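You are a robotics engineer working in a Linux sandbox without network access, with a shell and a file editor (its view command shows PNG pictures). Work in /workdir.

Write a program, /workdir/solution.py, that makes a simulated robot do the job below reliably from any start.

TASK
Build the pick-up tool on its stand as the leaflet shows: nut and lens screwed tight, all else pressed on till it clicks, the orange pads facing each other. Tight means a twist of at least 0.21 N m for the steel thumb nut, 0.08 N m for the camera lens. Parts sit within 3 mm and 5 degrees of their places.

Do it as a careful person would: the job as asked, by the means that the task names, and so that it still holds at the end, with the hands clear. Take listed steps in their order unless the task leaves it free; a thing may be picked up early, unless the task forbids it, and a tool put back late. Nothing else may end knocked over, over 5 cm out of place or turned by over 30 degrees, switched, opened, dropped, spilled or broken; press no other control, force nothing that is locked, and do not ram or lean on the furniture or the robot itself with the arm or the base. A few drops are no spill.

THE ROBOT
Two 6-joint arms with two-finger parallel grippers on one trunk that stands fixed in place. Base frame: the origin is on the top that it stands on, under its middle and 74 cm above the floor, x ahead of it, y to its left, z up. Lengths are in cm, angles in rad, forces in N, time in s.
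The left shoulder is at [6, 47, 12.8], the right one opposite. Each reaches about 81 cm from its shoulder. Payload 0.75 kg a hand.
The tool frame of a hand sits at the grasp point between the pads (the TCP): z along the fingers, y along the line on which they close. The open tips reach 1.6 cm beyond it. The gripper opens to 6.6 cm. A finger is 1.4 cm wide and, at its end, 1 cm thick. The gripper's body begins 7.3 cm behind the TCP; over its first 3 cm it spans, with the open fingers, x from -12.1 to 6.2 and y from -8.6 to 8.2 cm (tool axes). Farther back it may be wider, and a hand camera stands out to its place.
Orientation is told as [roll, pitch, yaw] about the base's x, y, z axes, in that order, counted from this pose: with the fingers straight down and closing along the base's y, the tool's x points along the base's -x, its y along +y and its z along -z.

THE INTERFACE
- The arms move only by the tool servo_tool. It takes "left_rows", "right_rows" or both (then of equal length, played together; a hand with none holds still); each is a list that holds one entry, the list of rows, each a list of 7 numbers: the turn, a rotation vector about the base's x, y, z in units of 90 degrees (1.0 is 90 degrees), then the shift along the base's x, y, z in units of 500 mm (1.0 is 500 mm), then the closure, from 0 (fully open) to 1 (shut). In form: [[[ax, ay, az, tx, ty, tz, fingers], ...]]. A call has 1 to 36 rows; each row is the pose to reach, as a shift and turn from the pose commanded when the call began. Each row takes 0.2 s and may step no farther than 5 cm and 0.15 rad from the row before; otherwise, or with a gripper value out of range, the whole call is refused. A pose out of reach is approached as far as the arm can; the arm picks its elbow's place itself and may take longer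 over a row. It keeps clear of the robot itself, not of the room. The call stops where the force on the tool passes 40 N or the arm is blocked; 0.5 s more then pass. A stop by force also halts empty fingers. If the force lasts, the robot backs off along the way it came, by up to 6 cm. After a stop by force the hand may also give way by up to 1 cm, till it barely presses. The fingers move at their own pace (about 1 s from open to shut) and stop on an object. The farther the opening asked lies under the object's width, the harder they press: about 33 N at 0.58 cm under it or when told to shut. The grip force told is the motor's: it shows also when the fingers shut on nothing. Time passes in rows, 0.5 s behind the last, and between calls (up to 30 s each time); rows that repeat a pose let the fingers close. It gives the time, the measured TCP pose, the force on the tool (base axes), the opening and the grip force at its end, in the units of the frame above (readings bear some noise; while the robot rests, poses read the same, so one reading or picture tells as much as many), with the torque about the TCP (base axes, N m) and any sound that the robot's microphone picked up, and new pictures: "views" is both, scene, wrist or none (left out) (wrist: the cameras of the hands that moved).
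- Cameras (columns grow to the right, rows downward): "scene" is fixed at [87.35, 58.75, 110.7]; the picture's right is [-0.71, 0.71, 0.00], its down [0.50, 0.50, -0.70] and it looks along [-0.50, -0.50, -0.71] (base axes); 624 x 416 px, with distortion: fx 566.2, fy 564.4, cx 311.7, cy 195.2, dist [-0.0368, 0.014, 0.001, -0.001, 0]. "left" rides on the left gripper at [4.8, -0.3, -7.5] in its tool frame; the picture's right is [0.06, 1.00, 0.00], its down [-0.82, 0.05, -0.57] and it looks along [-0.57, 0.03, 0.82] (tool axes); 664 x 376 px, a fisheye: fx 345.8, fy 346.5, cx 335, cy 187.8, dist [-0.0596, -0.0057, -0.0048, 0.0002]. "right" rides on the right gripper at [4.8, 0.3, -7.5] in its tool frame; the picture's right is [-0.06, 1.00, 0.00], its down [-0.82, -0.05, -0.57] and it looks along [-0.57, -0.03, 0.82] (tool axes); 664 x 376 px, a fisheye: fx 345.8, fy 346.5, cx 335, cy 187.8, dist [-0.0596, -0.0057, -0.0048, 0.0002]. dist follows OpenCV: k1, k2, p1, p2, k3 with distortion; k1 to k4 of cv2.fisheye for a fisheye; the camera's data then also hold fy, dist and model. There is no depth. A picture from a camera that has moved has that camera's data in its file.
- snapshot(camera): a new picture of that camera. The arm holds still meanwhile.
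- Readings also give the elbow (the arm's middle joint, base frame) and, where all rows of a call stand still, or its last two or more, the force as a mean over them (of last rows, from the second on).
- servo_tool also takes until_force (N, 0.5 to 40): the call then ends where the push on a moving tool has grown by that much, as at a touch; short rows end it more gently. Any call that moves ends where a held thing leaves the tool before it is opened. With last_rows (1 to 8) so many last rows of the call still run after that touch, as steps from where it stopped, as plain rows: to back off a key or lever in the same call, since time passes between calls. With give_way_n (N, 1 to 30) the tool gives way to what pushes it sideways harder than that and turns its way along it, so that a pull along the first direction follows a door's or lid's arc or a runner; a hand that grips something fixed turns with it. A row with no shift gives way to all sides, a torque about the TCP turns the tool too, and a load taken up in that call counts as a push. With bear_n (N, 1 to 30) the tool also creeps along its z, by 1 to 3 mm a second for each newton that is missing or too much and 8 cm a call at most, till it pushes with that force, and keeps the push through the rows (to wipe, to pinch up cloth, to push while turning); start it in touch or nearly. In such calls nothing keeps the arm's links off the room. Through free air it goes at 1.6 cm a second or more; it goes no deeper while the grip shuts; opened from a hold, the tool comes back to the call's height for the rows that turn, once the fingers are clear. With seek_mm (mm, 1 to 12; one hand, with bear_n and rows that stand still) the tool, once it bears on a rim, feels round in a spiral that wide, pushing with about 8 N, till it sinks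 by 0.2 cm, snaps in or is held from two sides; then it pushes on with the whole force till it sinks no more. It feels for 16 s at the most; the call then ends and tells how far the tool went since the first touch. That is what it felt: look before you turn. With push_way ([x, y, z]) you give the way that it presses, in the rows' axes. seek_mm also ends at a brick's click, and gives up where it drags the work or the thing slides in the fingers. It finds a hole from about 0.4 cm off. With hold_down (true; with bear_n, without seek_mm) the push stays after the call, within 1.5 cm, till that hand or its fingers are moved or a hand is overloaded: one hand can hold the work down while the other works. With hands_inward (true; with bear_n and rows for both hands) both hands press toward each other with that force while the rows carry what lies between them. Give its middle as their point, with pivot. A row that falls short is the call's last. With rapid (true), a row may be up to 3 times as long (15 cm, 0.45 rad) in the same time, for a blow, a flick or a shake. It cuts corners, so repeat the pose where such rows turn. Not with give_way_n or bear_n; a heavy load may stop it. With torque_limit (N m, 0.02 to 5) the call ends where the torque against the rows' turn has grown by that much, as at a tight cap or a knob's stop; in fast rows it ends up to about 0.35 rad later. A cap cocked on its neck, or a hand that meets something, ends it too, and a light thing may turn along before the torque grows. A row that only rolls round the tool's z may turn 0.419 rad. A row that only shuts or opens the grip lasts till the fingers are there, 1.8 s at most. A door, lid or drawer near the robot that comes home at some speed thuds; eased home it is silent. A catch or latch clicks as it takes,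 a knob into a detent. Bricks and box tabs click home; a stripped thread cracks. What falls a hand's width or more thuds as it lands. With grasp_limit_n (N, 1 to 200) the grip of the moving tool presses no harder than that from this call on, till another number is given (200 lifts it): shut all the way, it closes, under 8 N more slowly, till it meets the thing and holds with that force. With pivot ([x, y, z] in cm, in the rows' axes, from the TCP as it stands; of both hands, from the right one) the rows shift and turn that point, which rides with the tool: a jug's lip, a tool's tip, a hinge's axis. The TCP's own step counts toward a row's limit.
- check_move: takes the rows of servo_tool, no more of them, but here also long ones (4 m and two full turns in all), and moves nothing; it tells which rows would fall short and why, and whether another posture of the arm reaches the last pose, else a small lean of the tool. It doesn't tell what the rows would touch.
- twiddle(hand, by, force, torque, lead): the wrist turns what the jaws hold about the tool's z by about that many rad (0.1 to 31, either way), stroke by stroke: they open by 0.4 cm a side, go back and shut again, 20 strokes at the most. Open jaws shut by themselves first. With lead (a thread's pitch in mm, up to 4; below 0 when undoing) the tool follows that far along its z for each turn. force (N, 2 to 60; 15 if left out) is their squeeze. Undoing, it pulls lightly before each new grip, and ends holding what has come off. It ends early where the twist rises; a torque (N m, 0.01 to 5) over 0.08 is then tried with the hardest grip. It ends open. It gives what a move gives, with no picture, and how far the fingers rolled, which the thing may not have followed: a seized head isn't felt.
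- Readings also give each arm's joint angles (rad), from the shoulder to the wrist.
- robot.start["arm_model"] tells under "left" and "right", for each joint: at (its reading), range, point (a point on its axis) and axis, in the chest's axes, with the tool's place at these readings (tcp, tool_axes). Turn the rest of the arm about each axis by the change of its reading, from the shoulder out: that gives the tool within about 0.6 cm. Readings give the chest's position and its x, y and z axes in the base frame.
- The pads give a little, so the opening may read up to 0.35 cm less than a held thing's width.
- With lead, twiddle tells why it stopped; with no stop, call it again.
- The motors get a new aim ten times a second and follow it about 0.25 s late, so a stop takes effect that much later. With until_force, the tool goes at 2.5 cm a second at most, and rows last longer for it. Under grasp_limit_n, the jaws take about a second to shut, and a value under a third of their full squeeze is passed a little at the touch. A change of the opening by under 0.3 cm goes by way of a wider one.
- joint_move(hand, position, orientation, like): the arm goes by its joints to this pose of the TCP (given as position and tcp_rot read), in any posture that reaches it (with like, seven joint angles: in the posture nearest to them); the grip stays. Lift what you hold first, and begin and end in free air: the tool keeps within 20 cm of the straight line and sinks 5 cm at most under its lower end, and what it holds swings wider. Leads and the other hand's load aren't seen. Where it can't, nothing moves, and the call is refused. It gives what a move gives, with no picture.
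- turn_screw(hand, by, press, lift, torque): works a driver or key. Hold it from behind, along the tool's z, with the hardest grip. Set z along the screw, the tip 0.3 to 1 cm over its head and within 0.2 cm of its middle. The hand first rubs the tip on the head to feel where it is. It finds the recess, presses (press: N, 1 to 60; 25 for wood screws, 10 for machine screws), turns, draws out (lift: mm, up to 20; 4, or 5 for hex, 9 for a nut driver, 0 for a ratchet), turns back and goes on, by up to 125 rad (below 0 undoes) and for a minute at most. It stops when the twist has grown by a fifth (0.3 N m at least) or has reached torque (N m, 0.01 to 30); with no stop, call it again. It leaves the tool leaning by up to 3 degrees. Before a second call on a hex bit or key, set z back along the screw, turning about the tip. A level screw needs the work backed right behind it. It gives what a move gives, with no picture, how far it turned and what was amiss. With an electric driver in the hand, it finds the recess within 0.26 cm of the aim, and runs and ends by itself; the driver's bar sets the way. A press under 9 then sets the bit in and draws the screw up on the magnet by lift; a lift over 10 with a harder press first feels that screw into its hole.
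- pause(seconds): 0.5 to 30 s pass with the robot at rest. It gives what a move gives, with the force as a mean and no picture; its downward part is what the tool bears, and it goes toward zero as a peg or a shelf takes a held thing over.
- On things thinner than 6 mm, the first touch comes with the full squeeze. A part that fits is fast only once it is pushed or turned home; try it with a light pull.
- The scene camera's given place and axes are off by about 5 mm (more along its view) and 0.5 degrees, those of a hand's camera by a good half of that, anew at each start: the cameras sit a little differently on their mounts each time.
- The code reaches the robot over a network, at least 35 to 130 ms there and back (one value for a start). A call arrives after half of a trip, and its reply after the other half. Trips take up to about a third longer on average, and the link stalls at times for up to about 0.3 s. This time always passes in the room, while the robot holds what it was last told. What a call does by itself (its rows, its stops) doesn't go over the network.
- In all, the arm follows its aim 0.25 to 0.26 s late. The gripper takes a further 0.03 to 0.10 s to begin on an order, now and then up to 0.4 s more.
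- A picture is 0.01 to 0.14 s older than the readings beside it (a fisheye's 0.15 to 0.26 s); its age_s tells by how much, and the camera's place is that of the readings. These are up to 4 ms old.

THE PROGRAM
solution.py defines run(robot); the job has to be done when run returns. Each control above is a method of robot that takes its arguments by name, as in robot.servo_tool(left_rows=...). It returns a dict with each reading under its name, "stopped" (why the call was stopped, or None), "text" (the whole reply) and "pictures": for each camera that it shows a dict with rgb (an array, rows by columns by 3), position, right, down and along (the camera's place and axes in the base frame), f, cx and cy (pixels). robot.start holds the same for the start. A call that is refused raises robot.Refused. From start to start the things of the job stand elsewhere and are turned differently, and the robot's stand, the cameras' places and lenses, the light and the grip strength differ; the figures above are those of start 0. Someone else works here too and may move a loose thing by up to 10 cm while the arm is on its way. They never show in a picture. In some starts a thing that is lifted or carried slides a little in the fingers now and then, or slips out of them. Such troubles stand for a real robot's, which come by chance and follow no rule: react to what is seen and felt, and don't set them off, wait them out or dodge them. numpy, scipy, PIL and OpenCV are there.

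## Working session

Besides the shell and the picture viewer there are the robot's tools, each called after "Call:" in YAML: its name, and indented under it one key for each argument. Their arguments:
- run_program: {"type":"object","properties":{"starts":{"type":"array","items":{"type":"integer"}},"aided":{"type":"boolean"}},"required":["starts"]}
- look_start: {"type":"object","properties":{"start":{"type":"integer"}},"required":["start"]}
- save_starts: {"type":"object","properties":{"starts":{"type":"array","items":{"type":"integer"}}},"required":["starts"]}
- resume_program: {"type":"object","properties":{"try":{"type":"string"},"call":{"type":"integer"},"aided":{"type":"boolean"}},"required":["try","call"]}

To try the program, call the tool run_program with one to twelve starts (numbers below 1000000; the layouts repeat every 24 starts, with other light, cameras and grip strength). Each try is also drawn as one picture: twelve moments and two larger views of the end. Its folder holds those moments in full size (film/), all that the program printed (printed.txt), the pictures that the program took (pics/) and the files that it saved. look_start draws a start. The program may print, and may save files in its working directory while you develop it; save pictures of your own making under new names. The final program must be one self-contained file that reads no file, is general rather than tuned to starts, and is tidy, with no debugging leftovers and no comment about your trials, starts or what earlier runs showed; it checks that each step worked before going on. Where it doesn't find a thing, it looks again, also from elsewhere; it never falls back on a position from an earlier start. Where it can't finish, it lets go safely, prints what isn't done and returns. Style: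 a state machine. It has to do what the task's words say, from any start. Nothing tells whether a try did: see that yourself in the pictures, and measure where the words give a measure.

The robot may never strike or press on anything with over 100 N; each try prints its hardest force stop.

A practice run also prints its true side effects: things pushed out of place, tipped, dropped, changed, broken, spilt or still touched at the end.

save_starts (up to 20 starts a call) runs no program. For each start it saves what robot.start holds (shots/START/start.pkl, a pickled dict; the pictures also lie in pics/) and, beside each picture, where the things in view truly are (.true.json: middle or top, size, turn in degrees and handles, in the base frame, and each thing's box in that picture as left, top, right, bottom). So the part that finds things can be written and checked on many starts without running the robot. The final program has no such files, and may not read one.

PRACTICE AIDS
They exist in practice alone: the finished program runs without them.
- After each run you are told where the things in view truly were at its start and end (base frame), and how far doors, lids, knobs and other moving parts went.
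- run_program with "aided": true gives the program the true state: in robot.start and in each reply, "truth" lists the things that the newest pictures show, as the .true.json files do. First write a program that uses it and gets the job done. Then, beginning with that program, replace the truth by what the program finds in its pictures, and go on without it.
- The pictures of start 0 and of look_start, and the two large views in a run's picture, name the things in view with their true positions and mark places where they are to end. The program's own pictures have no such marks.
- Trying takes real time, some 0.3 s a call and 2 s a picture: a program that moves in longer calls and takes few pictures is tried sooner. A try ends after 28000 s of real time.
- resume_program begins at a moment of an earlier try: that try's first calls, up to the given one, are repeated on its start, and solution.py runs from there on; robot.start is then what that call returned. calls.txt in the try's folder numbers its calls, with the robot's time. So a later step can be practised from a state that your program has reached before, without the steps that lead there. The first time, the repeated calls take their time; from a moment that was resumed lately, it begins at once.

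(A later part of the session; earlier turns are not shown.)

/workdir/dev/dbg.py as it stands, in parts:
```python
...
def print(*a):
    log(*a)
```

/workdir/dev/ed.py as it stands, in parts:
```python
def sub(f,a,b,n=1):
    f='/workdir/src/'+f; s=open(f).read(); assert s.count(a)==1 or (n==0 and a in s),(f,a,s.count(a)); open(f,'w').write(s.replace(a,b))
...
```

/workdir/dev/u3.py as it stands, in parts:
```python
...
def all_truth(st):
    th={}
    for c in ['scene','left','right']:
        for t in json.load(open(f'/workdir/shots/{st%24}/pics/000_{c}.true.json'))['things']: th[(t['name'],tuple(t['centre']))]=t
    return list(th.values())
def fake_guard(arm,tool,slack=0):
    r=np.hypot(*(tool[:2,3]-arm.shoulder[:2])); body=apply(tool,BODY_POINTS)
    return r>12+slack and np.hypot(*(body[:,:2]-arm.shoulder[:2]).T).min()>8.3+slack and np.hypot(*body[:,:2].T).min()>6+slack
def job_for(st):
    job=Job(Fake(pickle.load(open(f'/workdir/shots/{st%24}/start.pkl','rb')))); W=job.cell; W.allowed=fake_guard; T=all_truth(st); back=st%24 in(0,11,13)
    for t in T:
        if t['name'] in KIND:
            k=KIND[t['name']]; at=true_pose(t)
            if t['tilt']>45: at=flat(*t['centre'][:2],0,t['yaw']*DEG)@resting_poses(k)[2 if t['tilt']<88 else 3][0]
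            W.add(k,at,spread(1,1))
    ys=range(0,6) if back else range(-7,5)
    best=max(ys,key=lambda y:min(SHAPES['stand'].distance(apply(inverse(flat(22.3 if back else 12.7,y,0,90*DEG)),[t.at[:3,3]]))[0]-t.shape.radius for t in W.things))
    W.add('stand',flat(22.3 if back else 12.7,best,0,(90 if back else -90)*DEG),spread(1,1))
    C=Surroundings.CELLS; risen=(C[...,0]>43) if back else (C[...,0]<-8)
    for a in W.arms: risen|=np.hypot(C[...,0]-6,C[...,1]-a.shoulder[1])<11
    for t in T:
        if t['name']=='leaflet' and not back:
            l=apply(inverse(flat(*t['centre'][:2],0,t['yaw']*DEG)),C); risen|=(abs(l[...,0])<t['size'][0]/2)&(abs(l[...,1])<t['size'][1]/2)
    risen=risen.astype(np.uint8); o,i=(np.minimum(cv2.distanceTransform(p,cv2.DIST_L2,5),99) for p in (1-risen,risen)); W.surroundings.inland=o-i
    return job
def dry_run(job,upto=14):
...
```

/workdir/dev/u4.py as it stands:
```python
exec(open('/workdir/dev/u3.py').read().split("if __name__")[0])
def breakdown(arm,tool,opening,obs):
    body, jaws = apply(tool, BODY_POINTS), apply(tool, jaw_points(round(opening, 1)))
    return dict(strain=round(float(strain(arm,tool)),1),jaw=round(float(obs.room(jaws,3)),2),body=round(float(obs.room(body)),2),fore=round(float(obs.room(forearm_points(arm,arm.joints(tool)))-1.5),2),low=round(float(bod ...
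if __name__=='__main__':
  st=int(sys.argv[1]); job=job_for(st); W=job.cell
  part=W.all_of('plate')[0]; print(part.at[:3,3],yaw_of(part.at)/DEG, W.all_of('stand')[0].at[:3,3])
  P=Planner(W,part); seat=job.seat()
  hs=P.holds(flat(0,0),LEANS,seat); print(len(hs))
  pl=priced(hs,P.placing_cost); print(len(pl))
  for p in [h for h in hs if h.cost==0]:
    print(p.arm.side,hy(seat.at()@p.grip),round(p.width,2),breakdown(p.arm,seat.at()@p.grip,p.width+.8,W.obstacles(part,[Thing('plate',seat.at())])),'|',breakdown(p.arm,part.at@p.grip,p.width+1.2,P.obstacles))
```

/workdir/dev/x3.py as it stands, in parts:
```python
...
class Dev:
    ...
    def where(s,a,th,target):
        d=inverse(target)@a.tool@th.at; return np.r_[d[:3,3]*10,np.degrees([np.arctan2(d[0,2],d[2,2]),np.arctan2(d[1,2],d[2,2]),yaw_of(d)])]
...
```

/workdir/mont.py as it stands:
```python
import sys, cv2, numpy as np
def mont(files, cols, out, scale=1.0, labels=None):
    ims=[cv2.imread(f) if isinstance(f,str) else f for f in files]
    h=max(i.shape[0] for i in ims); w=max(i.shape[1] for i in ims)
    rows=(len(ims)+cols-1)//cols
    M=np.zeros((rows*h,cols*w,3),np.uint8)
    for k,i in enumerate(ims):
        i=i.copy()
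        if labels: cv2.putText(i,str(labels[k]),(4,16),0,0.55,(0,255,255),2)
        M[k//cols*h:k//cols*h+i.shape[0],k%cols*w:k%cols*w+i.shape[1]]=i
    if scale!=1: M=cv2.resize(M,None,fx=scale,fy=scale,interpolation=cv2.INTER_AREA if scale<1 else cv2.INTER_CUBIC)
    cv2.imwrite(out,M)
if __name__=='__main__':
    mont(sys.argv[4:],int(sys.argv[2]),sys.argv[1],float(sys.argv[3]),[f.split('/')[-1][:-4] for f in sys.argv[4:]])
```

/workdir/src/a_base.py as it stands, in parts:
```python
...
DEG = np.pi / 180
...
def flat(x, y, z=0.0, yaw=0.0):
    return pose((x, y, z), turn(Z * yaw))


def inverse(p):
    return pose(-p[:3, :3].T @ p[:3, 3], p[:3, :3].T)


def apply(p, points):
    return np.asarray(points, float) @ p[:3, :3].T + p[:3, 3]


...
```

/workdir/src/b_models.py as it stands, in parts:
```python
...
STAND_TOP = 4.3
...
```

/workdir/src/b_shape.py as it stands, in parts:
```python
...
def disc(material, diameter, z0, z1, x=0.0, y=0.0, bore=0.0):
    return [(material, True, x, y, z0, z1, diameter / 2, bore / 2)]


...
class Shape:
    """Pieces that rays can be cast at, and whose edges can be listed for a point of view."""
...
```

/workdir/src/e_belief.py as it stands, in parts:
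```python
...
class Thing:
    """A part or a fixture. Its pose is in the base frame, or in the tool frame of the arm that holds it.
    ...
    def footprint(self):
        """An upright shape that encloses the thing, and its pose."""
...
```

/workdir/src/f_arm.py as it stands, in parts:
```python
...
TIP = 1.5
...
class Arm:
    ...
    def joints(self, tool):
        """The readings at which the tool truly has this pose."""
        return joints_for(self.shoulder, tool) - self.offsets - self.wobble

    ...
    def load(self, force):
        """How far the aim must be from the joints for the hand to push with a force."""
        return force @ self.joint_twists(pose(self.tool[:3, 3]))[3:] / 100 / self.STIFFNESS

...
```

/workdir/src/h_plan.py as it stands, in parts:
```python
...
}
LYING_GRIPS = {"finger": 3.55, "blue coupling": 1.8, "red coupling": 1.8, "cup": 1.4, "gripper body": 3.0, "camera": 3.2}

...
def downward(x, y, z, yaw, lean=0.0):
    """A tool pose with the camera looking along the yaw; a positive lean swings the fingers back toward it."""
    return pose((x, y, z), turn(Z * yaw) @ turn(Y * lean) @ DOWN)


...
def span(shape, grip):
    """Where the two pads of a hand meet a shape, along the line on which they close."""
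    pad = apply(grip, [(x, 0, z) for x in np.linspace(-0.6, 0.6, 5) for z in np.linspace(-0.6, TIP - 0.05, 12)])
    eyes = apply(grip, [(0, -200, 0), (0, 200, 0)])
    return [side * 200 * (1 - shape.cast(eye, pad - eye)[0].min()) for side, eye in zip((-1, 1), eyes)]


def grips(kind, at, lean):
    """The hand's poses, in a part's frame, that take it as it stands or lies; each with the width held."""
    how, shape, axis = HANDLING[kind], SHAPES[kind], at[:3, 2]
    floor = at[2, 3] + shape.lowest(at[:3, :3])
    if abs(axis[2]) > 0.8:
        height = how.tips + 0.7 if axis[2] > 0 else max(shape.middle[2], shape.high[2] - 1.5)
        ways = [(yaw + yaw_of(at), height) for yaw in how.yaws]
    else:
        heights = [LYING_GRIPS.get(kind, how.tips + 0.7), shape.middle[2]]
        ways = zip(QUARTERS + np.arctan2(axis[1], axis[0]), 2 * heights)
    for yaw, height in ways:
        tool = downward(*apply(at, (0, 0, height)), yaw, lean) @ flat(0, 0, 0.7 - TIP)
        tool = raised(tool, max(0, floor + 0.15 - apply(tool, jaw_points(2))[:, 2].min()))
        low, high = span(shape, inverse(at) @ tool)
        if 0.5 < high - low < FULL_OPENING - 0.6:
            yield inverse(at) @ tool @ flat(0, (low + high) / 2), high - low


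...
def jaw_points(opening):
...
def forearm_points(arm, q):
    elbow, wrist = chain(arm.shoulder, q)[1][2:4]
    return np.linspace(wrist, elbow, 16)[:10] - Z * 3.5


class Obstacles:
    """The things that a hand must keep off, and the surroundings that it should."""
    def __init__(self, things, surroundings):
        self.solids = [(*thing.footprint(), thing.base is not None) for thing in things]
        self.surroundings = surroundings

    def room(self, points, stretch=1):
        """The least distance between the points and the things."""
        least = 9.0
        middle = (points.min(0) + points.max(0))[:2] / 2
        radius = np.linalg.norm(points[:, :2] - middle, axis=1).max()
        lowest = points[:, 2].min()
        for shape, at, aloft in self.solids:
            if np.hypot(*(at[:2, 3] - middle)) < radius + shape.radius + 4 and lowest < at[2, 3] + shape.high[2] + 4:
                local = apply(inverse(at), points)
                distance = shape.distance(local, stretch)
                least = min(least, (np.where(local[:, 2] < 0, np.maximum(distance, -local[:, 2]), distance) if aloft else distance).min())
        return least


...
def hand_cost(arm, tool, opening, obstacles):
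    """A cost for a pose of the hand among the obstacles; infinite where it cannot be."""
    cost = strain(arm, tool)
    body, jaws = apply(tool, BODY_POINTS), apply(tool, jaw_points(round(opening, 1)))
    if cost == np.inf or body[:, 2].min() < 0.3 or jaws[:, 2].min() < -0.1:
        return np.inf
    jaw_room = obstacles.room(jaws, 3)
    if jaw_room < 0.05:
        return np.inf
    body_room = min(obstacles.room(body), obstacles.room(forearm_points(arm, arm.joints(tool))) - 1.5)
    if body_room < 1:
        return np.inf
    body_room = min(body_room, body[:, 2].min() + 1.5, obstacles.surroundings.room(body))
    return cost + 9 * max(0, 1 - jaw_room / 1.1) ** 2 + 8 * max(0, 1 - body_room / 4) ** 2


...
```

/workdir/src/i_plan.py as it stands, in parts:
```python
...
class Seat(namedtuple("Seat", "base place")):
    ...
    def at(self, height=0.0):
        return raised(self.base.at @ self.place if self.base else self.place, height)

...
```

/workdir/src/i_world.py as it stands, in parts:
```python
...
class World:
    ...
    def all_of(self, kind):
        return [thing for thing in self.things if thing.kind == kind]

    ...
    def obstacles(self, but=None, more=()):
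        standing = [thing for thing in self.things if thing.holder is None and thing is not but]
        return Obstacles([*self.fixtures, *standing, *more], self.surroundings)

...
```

```bash
cd /workdir && cp -r src src_bak9 && python3 - <<'EOF'
exec(open('/workdir/dev/ed.py').read())
sub('h_plan.py','''        self.solids = [(*thing.footprint(), thing.base is not None) for thing in things]
        self.surroundings = surroundings

    def room(self, points, stretch=1):
        """The least distance between the points and the things."""
''','''        self.solids = [(*thing.footprint(), thing) for thing in things]
        self.surroundings = surroundings

    def room(self, points, stretch=1, guarded=0.0):
        """The least distance between the points and the things; the robot's own parts may count as farther off."""
''')
sub('h_plan.py','''        for shape, at, aloft in self.solids:''','''        for shape, at, thing in self.solids:''')
sub('h_plan.py','''                least = min(least, (np.where(local[:, 2] < 0, np.maximum(distance, -local[:, 2]), distance) if aloft else distance).min())
''','''                if thing.base:
                    distance = np.where(local[:, 2] < 0, np.maximum(distance, -local[:, 2]), distance)
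                least = min(least, distance.min() + guarded * (thing.kind in ("pole", "arm base")))
''')
sub('h_plan.py','''min(obstacles.room(body), obstacles.room(forearm_points(arm, arm.joints(tool))) - 1.5)''','''min(obstacles.room(body, 1, 1.5), obstacles.room(forearm_points(arm, arm.joints(tool)), 1, 1.5) - 1.5)''')
EOF
cat dev/ed.py; sed -i 's/obs.room(body)/obs.room(body,1,1.5)/; s/arm.joints(tool)))-1.5/arm.joints(tool)),1,1.5)-1.5/' dev/u4.py
python3 - <<'EOF'
s=open('/workdir/dev/u3.py').read()
s=s.replace("np.hypot(*body[:,:2].T).min()>6+slack","np.hypot(*body[:,:2].T).min()>2.5+slack")
s=s.replace("flat(22.3 if back else 12.7,best","flat(22.3 if back else 12.3,best")
open('/workdir/dev/u3.py','w').write(s)
EOF
(python3 dev/u3.py 0 1 2 3 4 5 6 7 8 9 10 11 > v/p0.txt 2>&1 &  python3 dev/u3.py 12 13 14 15 16 17 18 19 20 21 22 23 > v/p1.txt 2>&1; wait); cat v/p0.txt v/p1.txt
```

```text
def sub(f,a,b,n=1):
    f='/workdir/src/'+f; s=open(f).read(); assert s.count(a)==1 or (n==0 and a in s),(f,a,s.count(a)); open(f,'w').write(s.replace(a,b))
def span(f,a,b,new):
    """replace from the start of a up to (not including) b; b=None: to the end"""
    f='/workdir/src/'+f; s=open(f).read(); assert s.count(a)==1,(f,a,s.count(a)); i=s.index(a); j=len(s) if b is None else s.index(b,i); open(f,'w').write(s[:i]+new+s[j:])
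0 23s plat(30,-27) r13 -60/0>-60/0; nut(14,-26) r7 81/0>-0/0; blue(36,1) l6 -128/0>-180/0; red (-3,17) l6 -39/0>180/0; vacu(21,16) l6 31/0>-90/0; grip(5,21) l6 -129/0>-90/0; came(9,-5) r8 -27/12>180/12; lens(21,-17) r8 -95/0>15/0; cup(9,29) l12 -46/0>-0/0 8s; cup(33,13) l6 73/0>-135/0; fing(36,-1) r8 -12/-12>90/-12; fing(13,0) NONE; ring(5,-30) r7 85/0>165/0; diff(12,7) r12 177/12>180/12 | regrip r11 90/-48>90/-4
1 18s plat(8,24) l14 -97/0>120/0; nut(38,17) l7 -97/0>-0/0; blue(35,-23) r7 144/12>-15/12; red (32,-28) r8 -99/12>0/12; vacu(26,-52) r6 -112/0>90/0; grip(2,-18) r7 135/0>90/0; came(23,21) l6 -14/0>0/0; lens(23,-7) r9 15/0>-0/0; cup(27,-24) r11 12/0>180/0 7s; cup(31,-16) r6 128/0>45/0; fing(9,-20) r14 -137/12>90/12; fing(23,-34) r6 68/0>90/0; ring(31,16) l7 -156/0>-30/0; diff(19,-21) r8 -59/12>-0/12 | regrip r11 180/-48>180/
2 20s plat(4,18) l15 112/0>120/0; nut(34,-1) r7 178/0>-0/0; blue(27,16) l7 -95/0>0/0; red (36,-11) r8 176/12>-30/12; vacu(24,-1) r7 93/0>90/0; grip(1,-15) r8 -14/0>90/0; came(41,19) l6 -145/0>0/0; lens(27,5) l7 -92/0>0/0; cup(9,-34) r16 120/24>-0/24 6s; cup(36,-40) r6 -16/0>45/0; fing(12,-22) r16 71/-24>90/-24; fing(25,-39) r6 92/0>90/0; ring(16,23) l7 -12/0>-30/0; diff(19,13) l7 23/0>-30/0 | regrip r11 180/-48>180/
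3 28s plat(6,23) l15 -82/0>120/0; nut(20,0) r7 -3/0>0/0; blue(19,9) l6 1/0>0/0; red (34,5) l8 -13/12>-30/12; vacu(25,4) r6 -18/0>90/0; grip(19,-41) r8 43/12>90/12; came(43,18) l6 -12/0>0/0; lens(26,-3) r7 -55/0>0/0; cup(23,-17) r16 -19/12>-150/12 7s; cup(9,-22) r9 -81/12>45/12; fing(32,-5) r25 46/0>90/0; fing(11,-37) r19 17/24>150/-60 MOVE(24,1) t0 drop-0.0; fing(24,1) r7 150/0>90/0; ring(23,21) l7 -100/0>-30/0; diff(24,35) l7 42/0>-30/0 | regrip l11 180/-48>180/
4 21s plat(6,30) NONE; nut(9,9) r8 35/0>-0/0; blue(4,10) l8 60/12>15/12; red (33,6) l8 -126/12>-30/12; vacu(22,6) r7 129/0>90/0; grip(26,-17) r9 -23/0>0/0; came(20,30) l6 7/0>0/0; lens(24,-3) r7 -2/0>-0/0; cup(26,-33) r17 -45/0>180/0 6s; cup(8,-21) r11 61/-24>105/-24; fing(20,-41) r17 59/12>180/12; fing(4,-32) r7 63/12>90/12; ring(27,19) l7 -142/0>-30/0; diff(34,-14) r7 157/0>-15/0 | regrip l11 180/-48>180/
5 26s plat(6,15) l14 -148/0>120/0; nut(9,-19) r7 118/0>-0/0; blue(21,-42) r6 8/0>-0/0; red (19,26) l8 25/12>-30/12; vacu(32,-27) r7 65/0>90/0; grip(20,-23) r7 -64/0>90/0; came(15,33) l6 -39/0>0/0; lens(38,16) l7 6/0>0/0; cup(24,-9) r13 5/0>180/0 8s; cup(24,-15) r7 -9/0>45/0; fing(3,-12) r19 -165/12>90/12; fing(19,5) r9 31/12>90/12; ring(22,13) l7 -46/0>-30/0; diff(29,3) l7 -127/0>-30/0 | regrip r11 180/-48>180/
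6 22s plat(12,29) l15 177/0>120/0; nut(34,-10) r8 146/0>0/0; blue(37,-23) r8 171/12>-15/12; red (24,2) l8 45/12>15/12; vacu(25,-6) r6 96/0>90/0; grip(3,-16) r7 -44/0>90/0; came(12,15) l6 -27/0>0/0; lens(25,10) l6 3/0>-15/0; cup(10,-35) r16 86/24>-0/24 6s; cup(25,-29) r6 88/0>45/0; fing(20,-42) r22 -1/12>-0/12; fing(16,-13) r13 88/-36>90/-36; ring(35,11) l7 -170/0>-30/0; diff(40,34) l7 52/0>-30/0 | regrip l11 180/-48>180/
7 16s plat(5,18) l15 136/0>120/0; nut(29,-3) r7 69/0>-0/0; blue(24,-60) absent; red (34,-11) r8 92/12>-45/12; vacu(27,-13) r6 117/0>90/0; grip(36,-35) r7 -120/0>90/0; came(17,22) l6 30/0>0/0; lens(29,29) l7 -28/0>-0/0; cup(0,-11) r13 42/-12>180/-12 7s; cup(28,-24) r6 31/0>45/0; fing(24,-5) r15 40/12>90/12; fing(38,-27) r8 -127/12>90/12; ring(32,20) l7 -142/0>-30/0; diff(22,8) l7 4/0>-30/0 | regrip l11 180/-48>180/
8 33s plat(5,22) l14 121/0>120/0; nut(22,26) l7 -85/0>0/0; blue(18,-19) r7 -31/12>-15/12; red (36,-20) r8 135/12>-0/12; vacu(35,-1) r7 132/0>90/0; grip(-1,-18) r7 -25/0>90/0; came(24,4) l6 -4/0>0/0; lens(25,-5) r7 19/0>0/0; cup(30,-3) r11 99/0>180/0 9s; cup(33,-12) r6 87/0>45/0; fing(32,-32) r26 1/0>90/0 8s; fing(31,-24) r20 -178/24>150/-64 MOVE(24,0) t2 drop0.0; fing(24,0) r10 60/12>90/12; ring(20,15) l7 8/0>-30/0; diff(33,27) l7 -58/0>-30/0 | regrip r11 180/-48>180/
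9 18s plat(4,24) l15 116/0>120/0; nut(30,0) r7 51/0>0/0; blue(34,-5) r6 167/0>0/0; red (11,-22) r8 -144/12>-45/12; vacu(31,-27) r6 117/0>90/0; grip(30,-13) r7 -31/0>90/0; came(22,32) l6 -96/0>0/0; lens(18,23) l7 -122/0>0/0; cup(23,-9) r7 16/12>-150/12; cup(7,-36) NONE; fing(7,-22) r18 139/-12>90/-12; fing(18,-22) r9 -86/12>90/12; ring(33,18) l7 -108/0>-30/0; diff(22,4) l8 28/12>-0/12 | regrip l11 180/-48>180/
10 27s plat(5,24) l16 140/0>120/0; nut(28,21) l8 12/0>0/0; blue(20,5) l8 21/12>15/12; red (35,22) l7 66/12>15/12; vacu(23,-22) r6 57/0>90/0; grip(32,-4) r9 106/0>0/0; came(21,25) l6 -38/0>0/0; lens(30,-11) r15 89/0>0/0; cup(32,-17) r12 -54/0>-150/0; cup(0,-29) r6 26/0>45/0; fing(35,0) l35 -77/-12>-90/-12 MOVE(30,-5) t0 drop-0.0; fing(30,-5) r23 -0/0>0/0; fing(16,-9) r14 92/-36>90/-36; ring(22,-1) l10 2/12>-0/12; diff(30,11) l7 -67/0>-30/0 | regrip l11 180/-48>180/
11 23s plat(17,-15) r13 175/0>-60/0; nut(0,-33) r8 114/0>-0/0; blue(29,16) l6 35/0>180/0; red (11,22) l6 -23/0>180/0; vacu(16,13) l6 -11/0>-90/0; grip(28,37) l6 -77/0>-90/0; came(35,-29) r6 131/0>180/0; lens(12,1) r21 -29/-12>150/-12 MOVE(28,-16) t0 drop-0.0; lens(28,-16) r6 -30/0>15/0; cup(35,26) l12 -145/0>15/0 6s; cup(34,16) l6 66/0>-135/0; fing(6,11) l16 147/0>-90/0; fing(15,26) l6 36/0>-90/0; ring(20,-30) r7 120/0>165/0; diff(1,-20) r7 72/0>165/0 | regrip r11 90/-48>90/-4
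12 26s plat(13,24) l17 127/0>120/0; nut(20,-25) r8 -44/0>0/0; blue(22,-36) r8 92/12>-0/12; red (33,-25) r7 92/12>15/12; vacu(27,-43) r6 -27/0>90/0; grip(4,-23) r9 95/0>0/0; came(25,37) l6 -19/0>0/0; lens(20,-8) r20 -30/24>0/24 MOVE(26,0) t0 drop-0.0 6s; lens(26,0) l6 15/0>-15/0; cup(25,-25) r12 101/0>-150/0 8s; cup(4,-15) r6 -160/0>45/0; fing(28,-7) r16 29/0>0/0; fing(7,-27) r7 -138/-12>90/-12; ring(27,23) l7 -162/0>-30/0; diff(31,-17) r9 40/-12>75/-12 | regrip l11 180/-48>180/
13 24s plat(26,-19) r13 -66/0>-60/0; nut(-1,8) l22 108/24>0/24 MOVE(24,24) t0 drop0.0; nut(24,24) l7 60/0>-0/0; blue(27,10) l7 -178/-12>-165/-12; red (27,16) l6 -47/0>180/0; vacu(9,19) l6 -70/0>-90/0; grip(8,5) l12 44/12>-90/12; came(14,-19) r6 -21/0>180/0; lens(10,-33) r12 75/0>15/0; cup(29,25) l11 2/0>-15/0 7s; cup(0,27) l6 149/0>-135/0; fing(18,31) l13 -24/0>-90/0; fing(8,28) l7 62/-12>-90/-12; ring(9,-11) r7 -18/0>165/0; diff(5,-22) r7 43/0>165/0 | regrip r11 90/-48>90/-4
14 23s plat(8,23) l23 47/24>75/24; nut(23,-2) r8 39/0>0/0; blue(26,-28) r8 -52/12>-15/12; red (-2,-13) r8 -45/12>0/12; vacu(31,-5) r6 113/0>90/0; grip(29,-22) r7 -175/0>90/0; came(33,9) l6 -150/0>0/0; lens(23,11) l6 14/0>-15/0; cup(22,-6) r14 1/12>-150/12 9s; cup(26,3) r6 -21/0>45/0; fing(5,-14) r18 -162/0>90/0; fing(32,-15) r7 31/-12>90/-12; ring(32,18) l7 62/0>-30/0; diff(23,22) l7 -103/0>-30/0 | regrip l11 180/-48>180/
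15 21s plat(5,25) l14 -29/0>120/0; nut(21,17) l7 -74/0>0/0; blue(19,-36) r6 33/0>0/0; red (15,10) l8 150/12>-30/12; vacu(34,-29) r7 -59/0>90/0; grip(26,-39) r7 132/0>90/0; came(23,-5) r7 29/12>0/12; lens(32,12) l7 41/0>0/0; cup(17,-19) r17 -68/24>-0/24 7s; cup(5,-23) r6 -153/0>45/0; fing(3,-13) r23 -166/12>180/12; fing(0,-30) r11 34/0>90/0; ring(21,25) l7 -133/0>-30/0; diff(24,3) l7 6/0>-30/0 | regrip r11 180/-48>180/
16 19s plat(5,18) l15 110/0>120/0; nut(26,-18) r7 -31/0>0/0; blue(25,18) l7 -49/12>15/12; red (31,-21) r8 65/12>0/12; vacu(27,-42) r6 74/0>90/0; grip(24,-9) r10 -23/12>180/12; came(38,16) l6 -129/0>0/0; lens(27,29) l7 -139/0>-0/0; cup(4,-32) r17 94/12>-150/12 7s; cup(9,-19) r10 -86/12>45/12; fing(0,-13) r14 151/0>90/0; fing(23,-25) r6 65/0>90/0; ring(35,28) l7 -109/0>-30/0; diff(29,0) l7 -49/0>-30/0 | regrip r11 180/-48>180/
17 21s plat(10,18) l15 128/0>120/0; nut(34,3) l8 174/0>0/0; blue(7,-18) r6 111/0>0/0; red (32,-8) r8 92/12>-30/12; vacu(23,-3) r8 68/12>90/12; grip(33,-21) r7 70/0>90/0; came(21,15) l6 17/0>0/0; lens(21,31) l7 -119/0>-0/0; cup(17,-20) r14 -69/12>-150/12 7s; cup(26,-17) r6 -33/0>45/0; fing(22,-27) r12 29/0>90/0; fing(31,-36) r6 135/0>90/0; ring(30,33) l7 -136/0>-30/0; diff(30,22) l7 44/0>-30/0 | regrip r11 180/-48>180/
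18 19s plat(7,23) l23 51/24>75/24; nut(21,-7) r8 -13/0>0/0; blue(5,-16) r7 -133/12>-15/12; red (18,13) l8 162/12>-0/12; vacu(0,-11) r10 35/-12>90/-12; grip(24,-21) r7 54/0>90/0; came(25,19) l6 -115/0>0/0; lens(26,7) l7 -41/0>0/0; cup(2,-33) r13 105/12>-150/12; cup(33,-21) r6 163/0>45/0; fing(36,-41) r16 120/0>90/0; fing(19,7) r10 31/12>90/12; ring(39,23) l7 8/0>-30/0; diff(31,-2) r7 150/0>-15/0 | regrip r11 180/-48>180/
19 18s plat(11,30) NONE; nut(-3,13) l9 -22/0>-0/0; blue(20,-24) r8 60/12>-0/12; red (22,-3) l8 -6/12>15/12; vacu(24,9) l7 -101/0>-90/0; grip(5,-15) r9 -153/0>0/0; came(25,37) l6 -12/0>0/0; lens(29,0) l6 -86/0>-15/0; cup(5,-33) r16 122/24>-0/24 7s; cup(5,-28) r6 126/0>45/0; fing(6,-23) r8 113/-12>90/-12; fing(24,-60) absent; ring(43,28) l7 83/0>-30/0; diff(28,21) l7 32/0>-30/0 | regrip l11 180/-48>180/
20 25s plat(13,30) l14 31/0>120/0; nut(33,29) l7 -109/0>-15/0; blue(7,4) NONE; red (26,-9) r8 -54/12>-0/12; vacu(39,-29) r6 142/0>90/0; grip(22,0) r7 71/0>90/0; came(9,13) l6 22/0>0/0; lens(32,-8) r7 -174/0>-15/0; cup(12,-21) r13 -78/12>-150/12 7s; cup(28,-19) r6 57/0>45/0; fing(22,-27) r13 81/0>90/0; fing(19,-21) r7 160/-12>90/-12; ring(23,11) l7 -5/0>-30/0; diff(20,-14) r13 -36/24>-0/24 7s | regrip r11 180/-48>180/
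21 23s plat(8,22) l15 -61/0>120/0; nut(34,27) l7 -114/0>0/0; blue(13,-14) r8 -146/12>-0/12; red (27,3) l8 64/12>15/12; vacu(24,-12) r6 85/0>90/0; grip(30,-4) r8 -48/0>90/0; came(20,30) l6 -105/0>0/0; lens(24,22) l6 -62/0>-15/0; cup(27,-18) r11 -34/0>-165/0 8s; cup(22,-32) r6 -37/0>45/0; fing(20,12) l19 17/12>-90/12; fing(30,-12) r6 -46/0>90/0; ring(20,43) l8 -15/12>-0/12; diff(36,10) l7 -170/0>-30/0 | regrip l11 180/-48>180/
22 18s plat(12,31) l20 -125/12>120/12; nut(20,-3) r8 162/0>0/0; blue(21,-27) r6 127/0>-0/0; red (-1,-9) r11 -108/12>-45/12; vacu(25,-30) r6 116/0>90/0; grip(27,-44) r7 68/0>90/0; came(47,16) l6 -144/0>0/0; lens(14,16) l7 -175/0>0/0; cup(38,-4) r13 168/12>-150/12 6s; cup(32,-14) r6 136/0>45/0; fing(26,-17) r12 -63/0>90/0; fing(20,-35) r6 27/0>90/0; ring(31,12) l7 -41/0>-30/0; diff(31,-4) r7 160/0>-15/0 | regrip l11 180/-48>180/
23 15s plat(6,24) NONE; nut(20,7) r7 80/0>0/0; blue(43,9) l6 62/0>-0/0; red (25,-12) r8 65/12>-45/12; vacu(25,-19) r6 104/0>90/0; grip(35,-24) r7 62/0>90/0; came(18,36) l7 -85/12>-0/12; lens(24,-60) absent; cup(23,-37) r11 9/0>180/0; cup(5,-26) r6 120/0>45/0; fing(30,-31) r13 -129/0>90/0; fing(20,-24) r6 -55/0>90/0; ring(29,31) l7 -17/0>-30/0; diff(28,0) r7 140/0>-15/0 | regrip l11 180/-48>180/
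```

```bash
cd /workdir && for s in 4 19 23 14; do python3 dev/u4.py $s | grep -v "^right"; done
```

```text
[ 6.1 30.1  0. ] -84.0 [12.3 -7.   0. ]
72
13
left -90/0 5.91 {'strain': 0.0, 'jaw': -0.05, 'body': 3.05, 'fore': 7.5, 'low': 14.1, 'sur': 19.5} | {'strain': 0.0, 'jaw': 0.51, 'body': 5.12, 'fore': 7.5, 'low': 9.8, 'sur': 5.5}
left -60/0 3.8 {'strain': 0.0, 'jaw': 0.12, 'body': 4.84, 'fore': 7.5, 'low': 14.1, 'sur': 20.0} | {'strain': 0.0, 'jaw': -0.05, 'body': 4.68, 'fore': 7.5, 'low': 9.8, 'sur': 4.7}
left 75/0 3.8 {'strain': 0.7, 'jaw': -0.1, 'body': 3.63, 'fore': 7.5, 'low': 14.1, 'sur': 20.0} | {'strain': inf, 'jaw': 0.41, 'body': -0.92, 'fore': 7.5, 'low': 9.8, 'sur': -1.1}
left 90/0 5.91 {'strain': inf, 'jaw': -0.05, 'body': 3.29, 'fore': 7.5, 'low': 14.1, 'sur': 19.5} | {'strain': inf, 'jaw': 0.51, 'body': -0.77, 'fore': 7.5, 'low': 9.8, 'sur': -0.9}
left 120/0 3.8 {'strain': 0.7, 'jaw': 0.18, 'body': 2.65, 'fore': 7.5, 'low': 14.1, 'sur': 20.2} | {'strain': 0.3, 'jaw': 0.24, 'body': 1.54, 'fore': 7.5, 'low': 9.8, 'sur': 1.2}
left -105/0 3.8 {'strain': 0.0, 'jaw': 0.04, 'body': 3.6, 'fore': 7.5, 'low': 14.1, 'sur': 20.1} | {'strain': 0.0, 'jaw': 0.6, 'body': 4.98, 'fore': 7.5, 'low': 9.8, 'sur': 5.1}
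[11.5 30.8  0. ] -84.0 [12.3  0.   0. ]
72
12
left -90/0 5.91 {'strain': 0.0, 'jaw': -0.25, 'body': 1.15, 'fore': 7.5, 'low': 14.1, 'sur': 19.5} | {'strain': 0.0, 'jaw': 0.51, 'body': 4.99, 'fore': 7.5, 'low': 9.8, 'sur': 4.8}
left -60/0 3.8 {'strain': 0.0, 'jaw': 0.12, 'body': 2.01, 'fore': 7.5, 'low': 14.1, 'sur': 20.0} | {'strain': 0.0, 'jaw': -0.05, 'body': 4.85, 'fore': 7.5, 'low': 9.8, 'sur': 4.5}
left 75/0 3.8 {'strain': 0.7, 'jaw': -0.1, 'body': 1.78, 'fore': 7.5, 'low': 14.1, 'sur': 20.0} | {'strain': 0.5, 'jaw': 0.41, 'body': 0.32, 'fore': 7.5, 'low': 9.8, 'sur': 0.0}
left 90/0 5.91 {'strain': inf, 'jaw': -0.25, 'body': 1.15, 'fore': 7.5, 'low': 14.1, 'sur': 19.5} | {'strain': inf, 'jaw': 0.51, 'body': -0.91, 'fore': 7.5, 'low': 9.8, 'sur': -0.9}
left 120/0 3.8 {'strain': 0.7, 'jaw': 0.18, 'body': 2.26, 'fore': 7.5, 'low': 14.1, 'sur': 20.2} | {'strain': 0.9, 'jaw': 0.24, 'body': -0.78, 'fore': 7.5, 'low': 9.8, 'sur': -0.9}
left -105/0 3.8 {'strain': 0.0, 'jaw': 0.04, 'body': 1.79, 'fore': 7.5, 'low': 14.1, 'sur': 20.1} | {'strain': 0.0, 'jaw': 0.6, 'body': 4.73, 'fore': 7.5, 'low': 9.8, 'sur': 4.2}
[ 6.6 24.2  0. ] -107.0 [12.3 -7.   0. ]
72
13
left -90/0 5.91 {'strain': 0.0, 'jaw': -0.05, 'body': 3.05, 'fore': 7.5, 'low': 14.1, 'sur': 19.5} | {'strain': 0.0, 'jaw': 0.51, 'body': 9.0, 'fore': 7.5, 'low': 9.8, 'sur': 11.0}
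left -60/0 3.8 {'strain': 0.0, 'jaw': 0.12, 'body': 4.84, 'fore': 7.5, 'low': 14.1, 'sur': 20.0} | {'strain': 0.0, 'jaw': -0.05, 'body': 9.0, 'fore': 7.5, 'low': 9.8, 'sur': 11.6}
left 75/0 3.8 {'strain': 0.7, 'jaw': -0.1, 'body': 3.63, 'fore': 7.5, 'low': 14.1, 'sur': 20.0} | {'strain': 0.3, 'jaw': 0.41, 'body': 6.33, 'fore': 7.5, 'low': 9.8, 'sur': 6.6}
left 90/0 5.91 {'strain': inf, 'jaw': -0.05, 'body': 3.29, 'fore': 7.5, 'low': 14.1, 'sur': 19.5} | {'strain': 0.9, 'jaw': 0.51, 'body': 4.55, 'fore': 7.5, 'low': 9.8, 'sur': 4.5}
left 120/0 3.8 {'strain': 0.7, 'jaw': 0.18, 'body': 2.65, 'fore': 7.5, 'low': 14.1, 'sur': 20.2} | {'strain': inf, 'jaw': 0.24, 'body': 4.87, 'fore': 7.5, 'low': 9.8, 'sur': 5.2}
left -105/0 3.8 {'strain': 0.0, 'jaw': 0.04, 'body': 3.6, 'fore': 7.5, 'low': 14.1, 'sur': 20.1} | {'strain': 0.0, 'jaw': 0.6, 'body': 9.0, 'fore': 7.5, 'low': 9.8, 'sur': 11.1}
[ 8.2 23.1  0. ] -118.00000000000001 [12.3 -2.   0. ]
72
14
left -90/0 5.91 {'strain': 0.0, 'jaw': -0.23, 'body': 1.16, 'fore': 7.5, 'low': 14.1, 'sur': 19.5} | {'strain': 0.0, 'jaw': 0.51, 'body': 9.0, 'fore': 7.5, 'low': 9.8, 'sur': 12.0}
left -60/0 3.8 {'strain': 0.0, 'jaw': 0.12, 'body': 3.2, 'fore': 7.5, 'low': 14.1, 'sur': 20.0} | {'strain': 0.0, 'jaw': -0.05, 'body': 7.7, 'fore': 7.5, 'low': 9.8, 'sur': 13.1}
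left 75/0 3.8 {'strain': 0.7, 'jaw': -0.1, 'body': 2.33, 'fore': 7.5, 'low': 14.1, 'sur': 20.0} | {'strain': 0.1, 'jaw': 0.41, 'body': 9.0, 'fore': 7.5, 'low': 9.8, 'sur': 10.0}
left 90/0 5.91 {'strain': inf, 'jaw': -0.18, 'body': 1.21, 'fore': 7.5, 'low': 14.1, 'sur': 19.5} | {'strain': 0.4, 'jaw': 0.51, 'body': 6.6, 'fore': 7.5, 'low': 9.8, 'sur': 6.9}
left 120/0 3.8 {'strain': 0.7, 'jaw': 0.18, 'body': 3.49, 'fore': 7.5, 'low': 14.1, 'sur': 20.2} | {'strain': inf, 'jaw': 0.24, 'body': 6.36, 'fore': 7.5, 'low': 9.8, 'sur': 7.2}
left -105/0 3.8 {'strain': 0.0, 'jaw': 0.04, 'body': 2.3, 'fore': 7.5, 'low': 14.1, 'sur': 20.1} | {'strain': 0.0, 'jaw': 0.6, 'body': 9.0, 'fore': 7.5, 'low': 9.8, 'sur': 11.1}
```

```bash
cd /workdir && python3 - <<'EOF'
exec(open('/workdir/dev/load.py').read())
class S: 
    def room(s,p): return 9
pl=Thing('plate',flat(0,0,STAND_TOP)); st=Thing('stand',flat(0,0))
for tips in (1.05,1.3,1.55):
  print(tips)
  for yaw in range(0,360,10):
    tool=downward(0,0,STAND_TOP+tips+TIP,yaw*DEG)
    a=Obstacles([pl],S()).room(apply(tool,jaw_points(5.0)),3); b=Obstacles([pl,st],S()).room(apply(tool,jaw_points(4.6)),3)
    print(f'{yaw}:{a:.2f}/{b:.2f}',end='  ')
  print()
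EOF
```

```text
1.05
0:0.02/-0.05  10:0.08/0.04  20:0.05/0.02  30:-0.05/0.12  40:0.46/0.40  50:0.12/0.27  60:-0.13/0.04  70:-0.10/-0.02  80:-0.13/-0.03  90:-0.08/-0.05  100:-0.13/-0.14  110:0.36/0.35  120:0.43/0.40  130:0.44/0.40  140:0.41/0.40  150:0.60/0.38  160:0.60/0.02  170:0.12/0.04  180:0.02/-0.05  190:0.15/-0.11  200:0.08/-0.08  210:0.24/0.18  220:0.31/0.40  230:-0.01/0.14  240:-0.07/-0.06  250:-0.14/-0.13  260:-0.13/-0.06  270:-0.05/-0.05  280:0.01/0.03  290:0.37/0.40  300:0.50/0.40  310:0.40/0.40  320:0.56/0.40  330:0.60/0.18  340:0.60/-0.08  350:0.45/-0.11  
1.3
0:0.02/0.15  10:0.08/0.15  20:0.09/0.15  30:0.06/0.20  40:0.46/0.40  50:0.12/0.27  60:-0.13/0.04  70:-0.10/-0.02  80:-0.13/-0.03  90:-0.08/-0.05  100:-0.13/-0.14  110:0.36/0.35  120:0.43/0.40  130:0.44/0.40  140:0.41/0.40  150:0.60/0.40  160:0.60/0.15  170:0.26/0.15  180:0.02/0.15  190:0.15/0.15  200:0.08/0.15  210:0.24/0.24  220:0.31/0.40  230:-0.01/0.14  240:-0.07/-0.06  250:-0.14/-0.13  260:-0.13/-0.06  270:-0.05/-0.05  280:0.01/0.03  290:0.37/0.40  300:0.50/0.40  310:0.40/0.40  320:0.56/0.40  330:0.60/0.24  340:0.60/0.15  350:0.45/0.15  
1.55
0:0.02/0.21  10:0.08/0.28  20:0.09/0.27  30:0.06/0.20  40:0.60/0.40  50:0.47/0.40  60:0.45/0.40  70:0.45/0.40  80:0.45/0.40  90:0.45/0.40  100:0.45/0.40  110:0.58/0.40  120:0.60/0.40  130:0.60/0.40  140:0.60/0.40  150:0.60/0.40  160:0.60/0.40  170:0.26/0.33  180:0.02/0.21  190:0.15/0.33  200:0.08/0.27  210:0.24/0.34  220:0.55/0.40  230:0.45/0.40  240:0.45/0.40  250:0.45/0.40  260:0.45/0.40  270:0.45/0.40  280:0.45/0.40  290:0.58/0.40  300:0.60/0.40  310:0.60/0.40  320:0.60/0.40  330:0.60/0.40  340:0.60/0.40  350:0.45/0.40  
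```

```bash
cd /workdir && python3 - <<'EOF'
exec(open('/workdir/dev/ed.py').read())
sub('h_plan.py','''LYING_GRIPS = {''','''HANDLES = {"plate": Shape(disc("alu", 3.8, 0, 2.4))}
LYING_GRIPS = {''')
sub('h_plan.py','''low, high = span(shape, inverse(at) @ tool)''','''low, high = span(HANDLES.get(kind, shape), inverse(at) @ tool)''')
EOF
python3 - <<'EOF'
exec(open('/workdir/dev/u3.py').read().split("if __name__")[0])
for st in range(24):
    job=job_for(st); print(st,dry_run(job,1),job.cell.all_of('stand')[0].at[1,3])
ims=[cv2.resize(cv2.imread(f'/workdir/shots/{s}/pics/000_scene.png')[40:300,150:500],None,fx=2,fy=2,interpolation=cv2.INTER_CUBIC) for s in (0,20)]
cv2.imwrite('v/m.png',np.hstack(ims))
print([(t['name'],t['centre']) for t in all_truth(20)])
EOF
```

```text
0 ['plat(30,-27) r7 30/0>30/0'] 0.0
1 ['plat(8,24) l7 -7/0>-150/0'] -5.0
2 ['plat(4,18) l7 -158/0>-150/0'] -6.0
3 ['plat(6,23) l7 8/0>-150/0'] -7.0
4 ['plat(6,30) l8 -129/0>-135/0'] -7.0
5 ['plat(6,15) l7 -58/0>-150/0'] -6.0
6 ['plat(12,29) l8 -93/0>-150/0'] -1.0
7 ['plat(5,18) l7 -134/0>-150/0'] -7.0
8 ['plat(5,22) l7 -149/0>-150/0'] -5.0
9 ['plat(4,24) l7 -154/0>-150/0'] -7.0
10 ['plat(5,24) l8 50/0>30/0'] 2.0
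11 ['plat(17,-15) r8 85/0>-150/0'] 4.0
12 ['plat(13,24) l7 67/0>60/0'] 2.0
13 ['plat(26,-19) r7 24/0>30/0'] 2.0
14 ['plat(8,23) l7 -178/0>-150/0'] -2.0
15 ['plat(5,25) l7 -89/0>60/0'] -6.0
16 ['plat(5,18) l7 -160/0>-150/0'] -5.0
17 ['plat(10,18) l7 -142/0>-150/0'] -6.0
18 ['plat(7,23) l7 -174/0>-150/0'] -5.0
19 ['plat(11,30) l9 -39/0>-45/0'] 0.0
20 ['plat(13,30) l7 -59/0>30/0'] -4.0
21 ['plat(8,22) l7 -151/0>30/0'] 0.0
22 ['plat(12,31) l7 -35/0>-150/0'] -7.0
23 ['plat(6,24) l7 -167/0>-150/0'] -7.0
[('adapter plate', [13.7, 30.5, 1.2]), ('steel thumb nut', [33.6, 29.6, 1.0]), ('red air coupling', [26.4, -9.2, 1.3]), ('blue air coupling', [7.9, 4.8, 1.3]), ('black camera', [9.5, 13.4, 2.5]), ('camera lens', [32.5, -8.2, 1.8]), ('ring light', [23.2, 11.9, 0.8]), ('white diffuser', [20.1, -14.1, 0.6]), ('gripper body', [22.7, 0.1, 2.0]), ('vacuum block', [39.2, -29.1, 3.1]), ('gripper finger', [19.8, -21.2, 2.2]), ('suction cup', [12.9, -21.2, 1.0]), ('gripper finger', [22.6, -28.0, 2.2]), ('suction cup', [28.6, -19.4, 1.0]), ('leaflet', [47.0, -0.2, 13.3]), ('finger rest', [14.2, -31.0, 0.7])]
```

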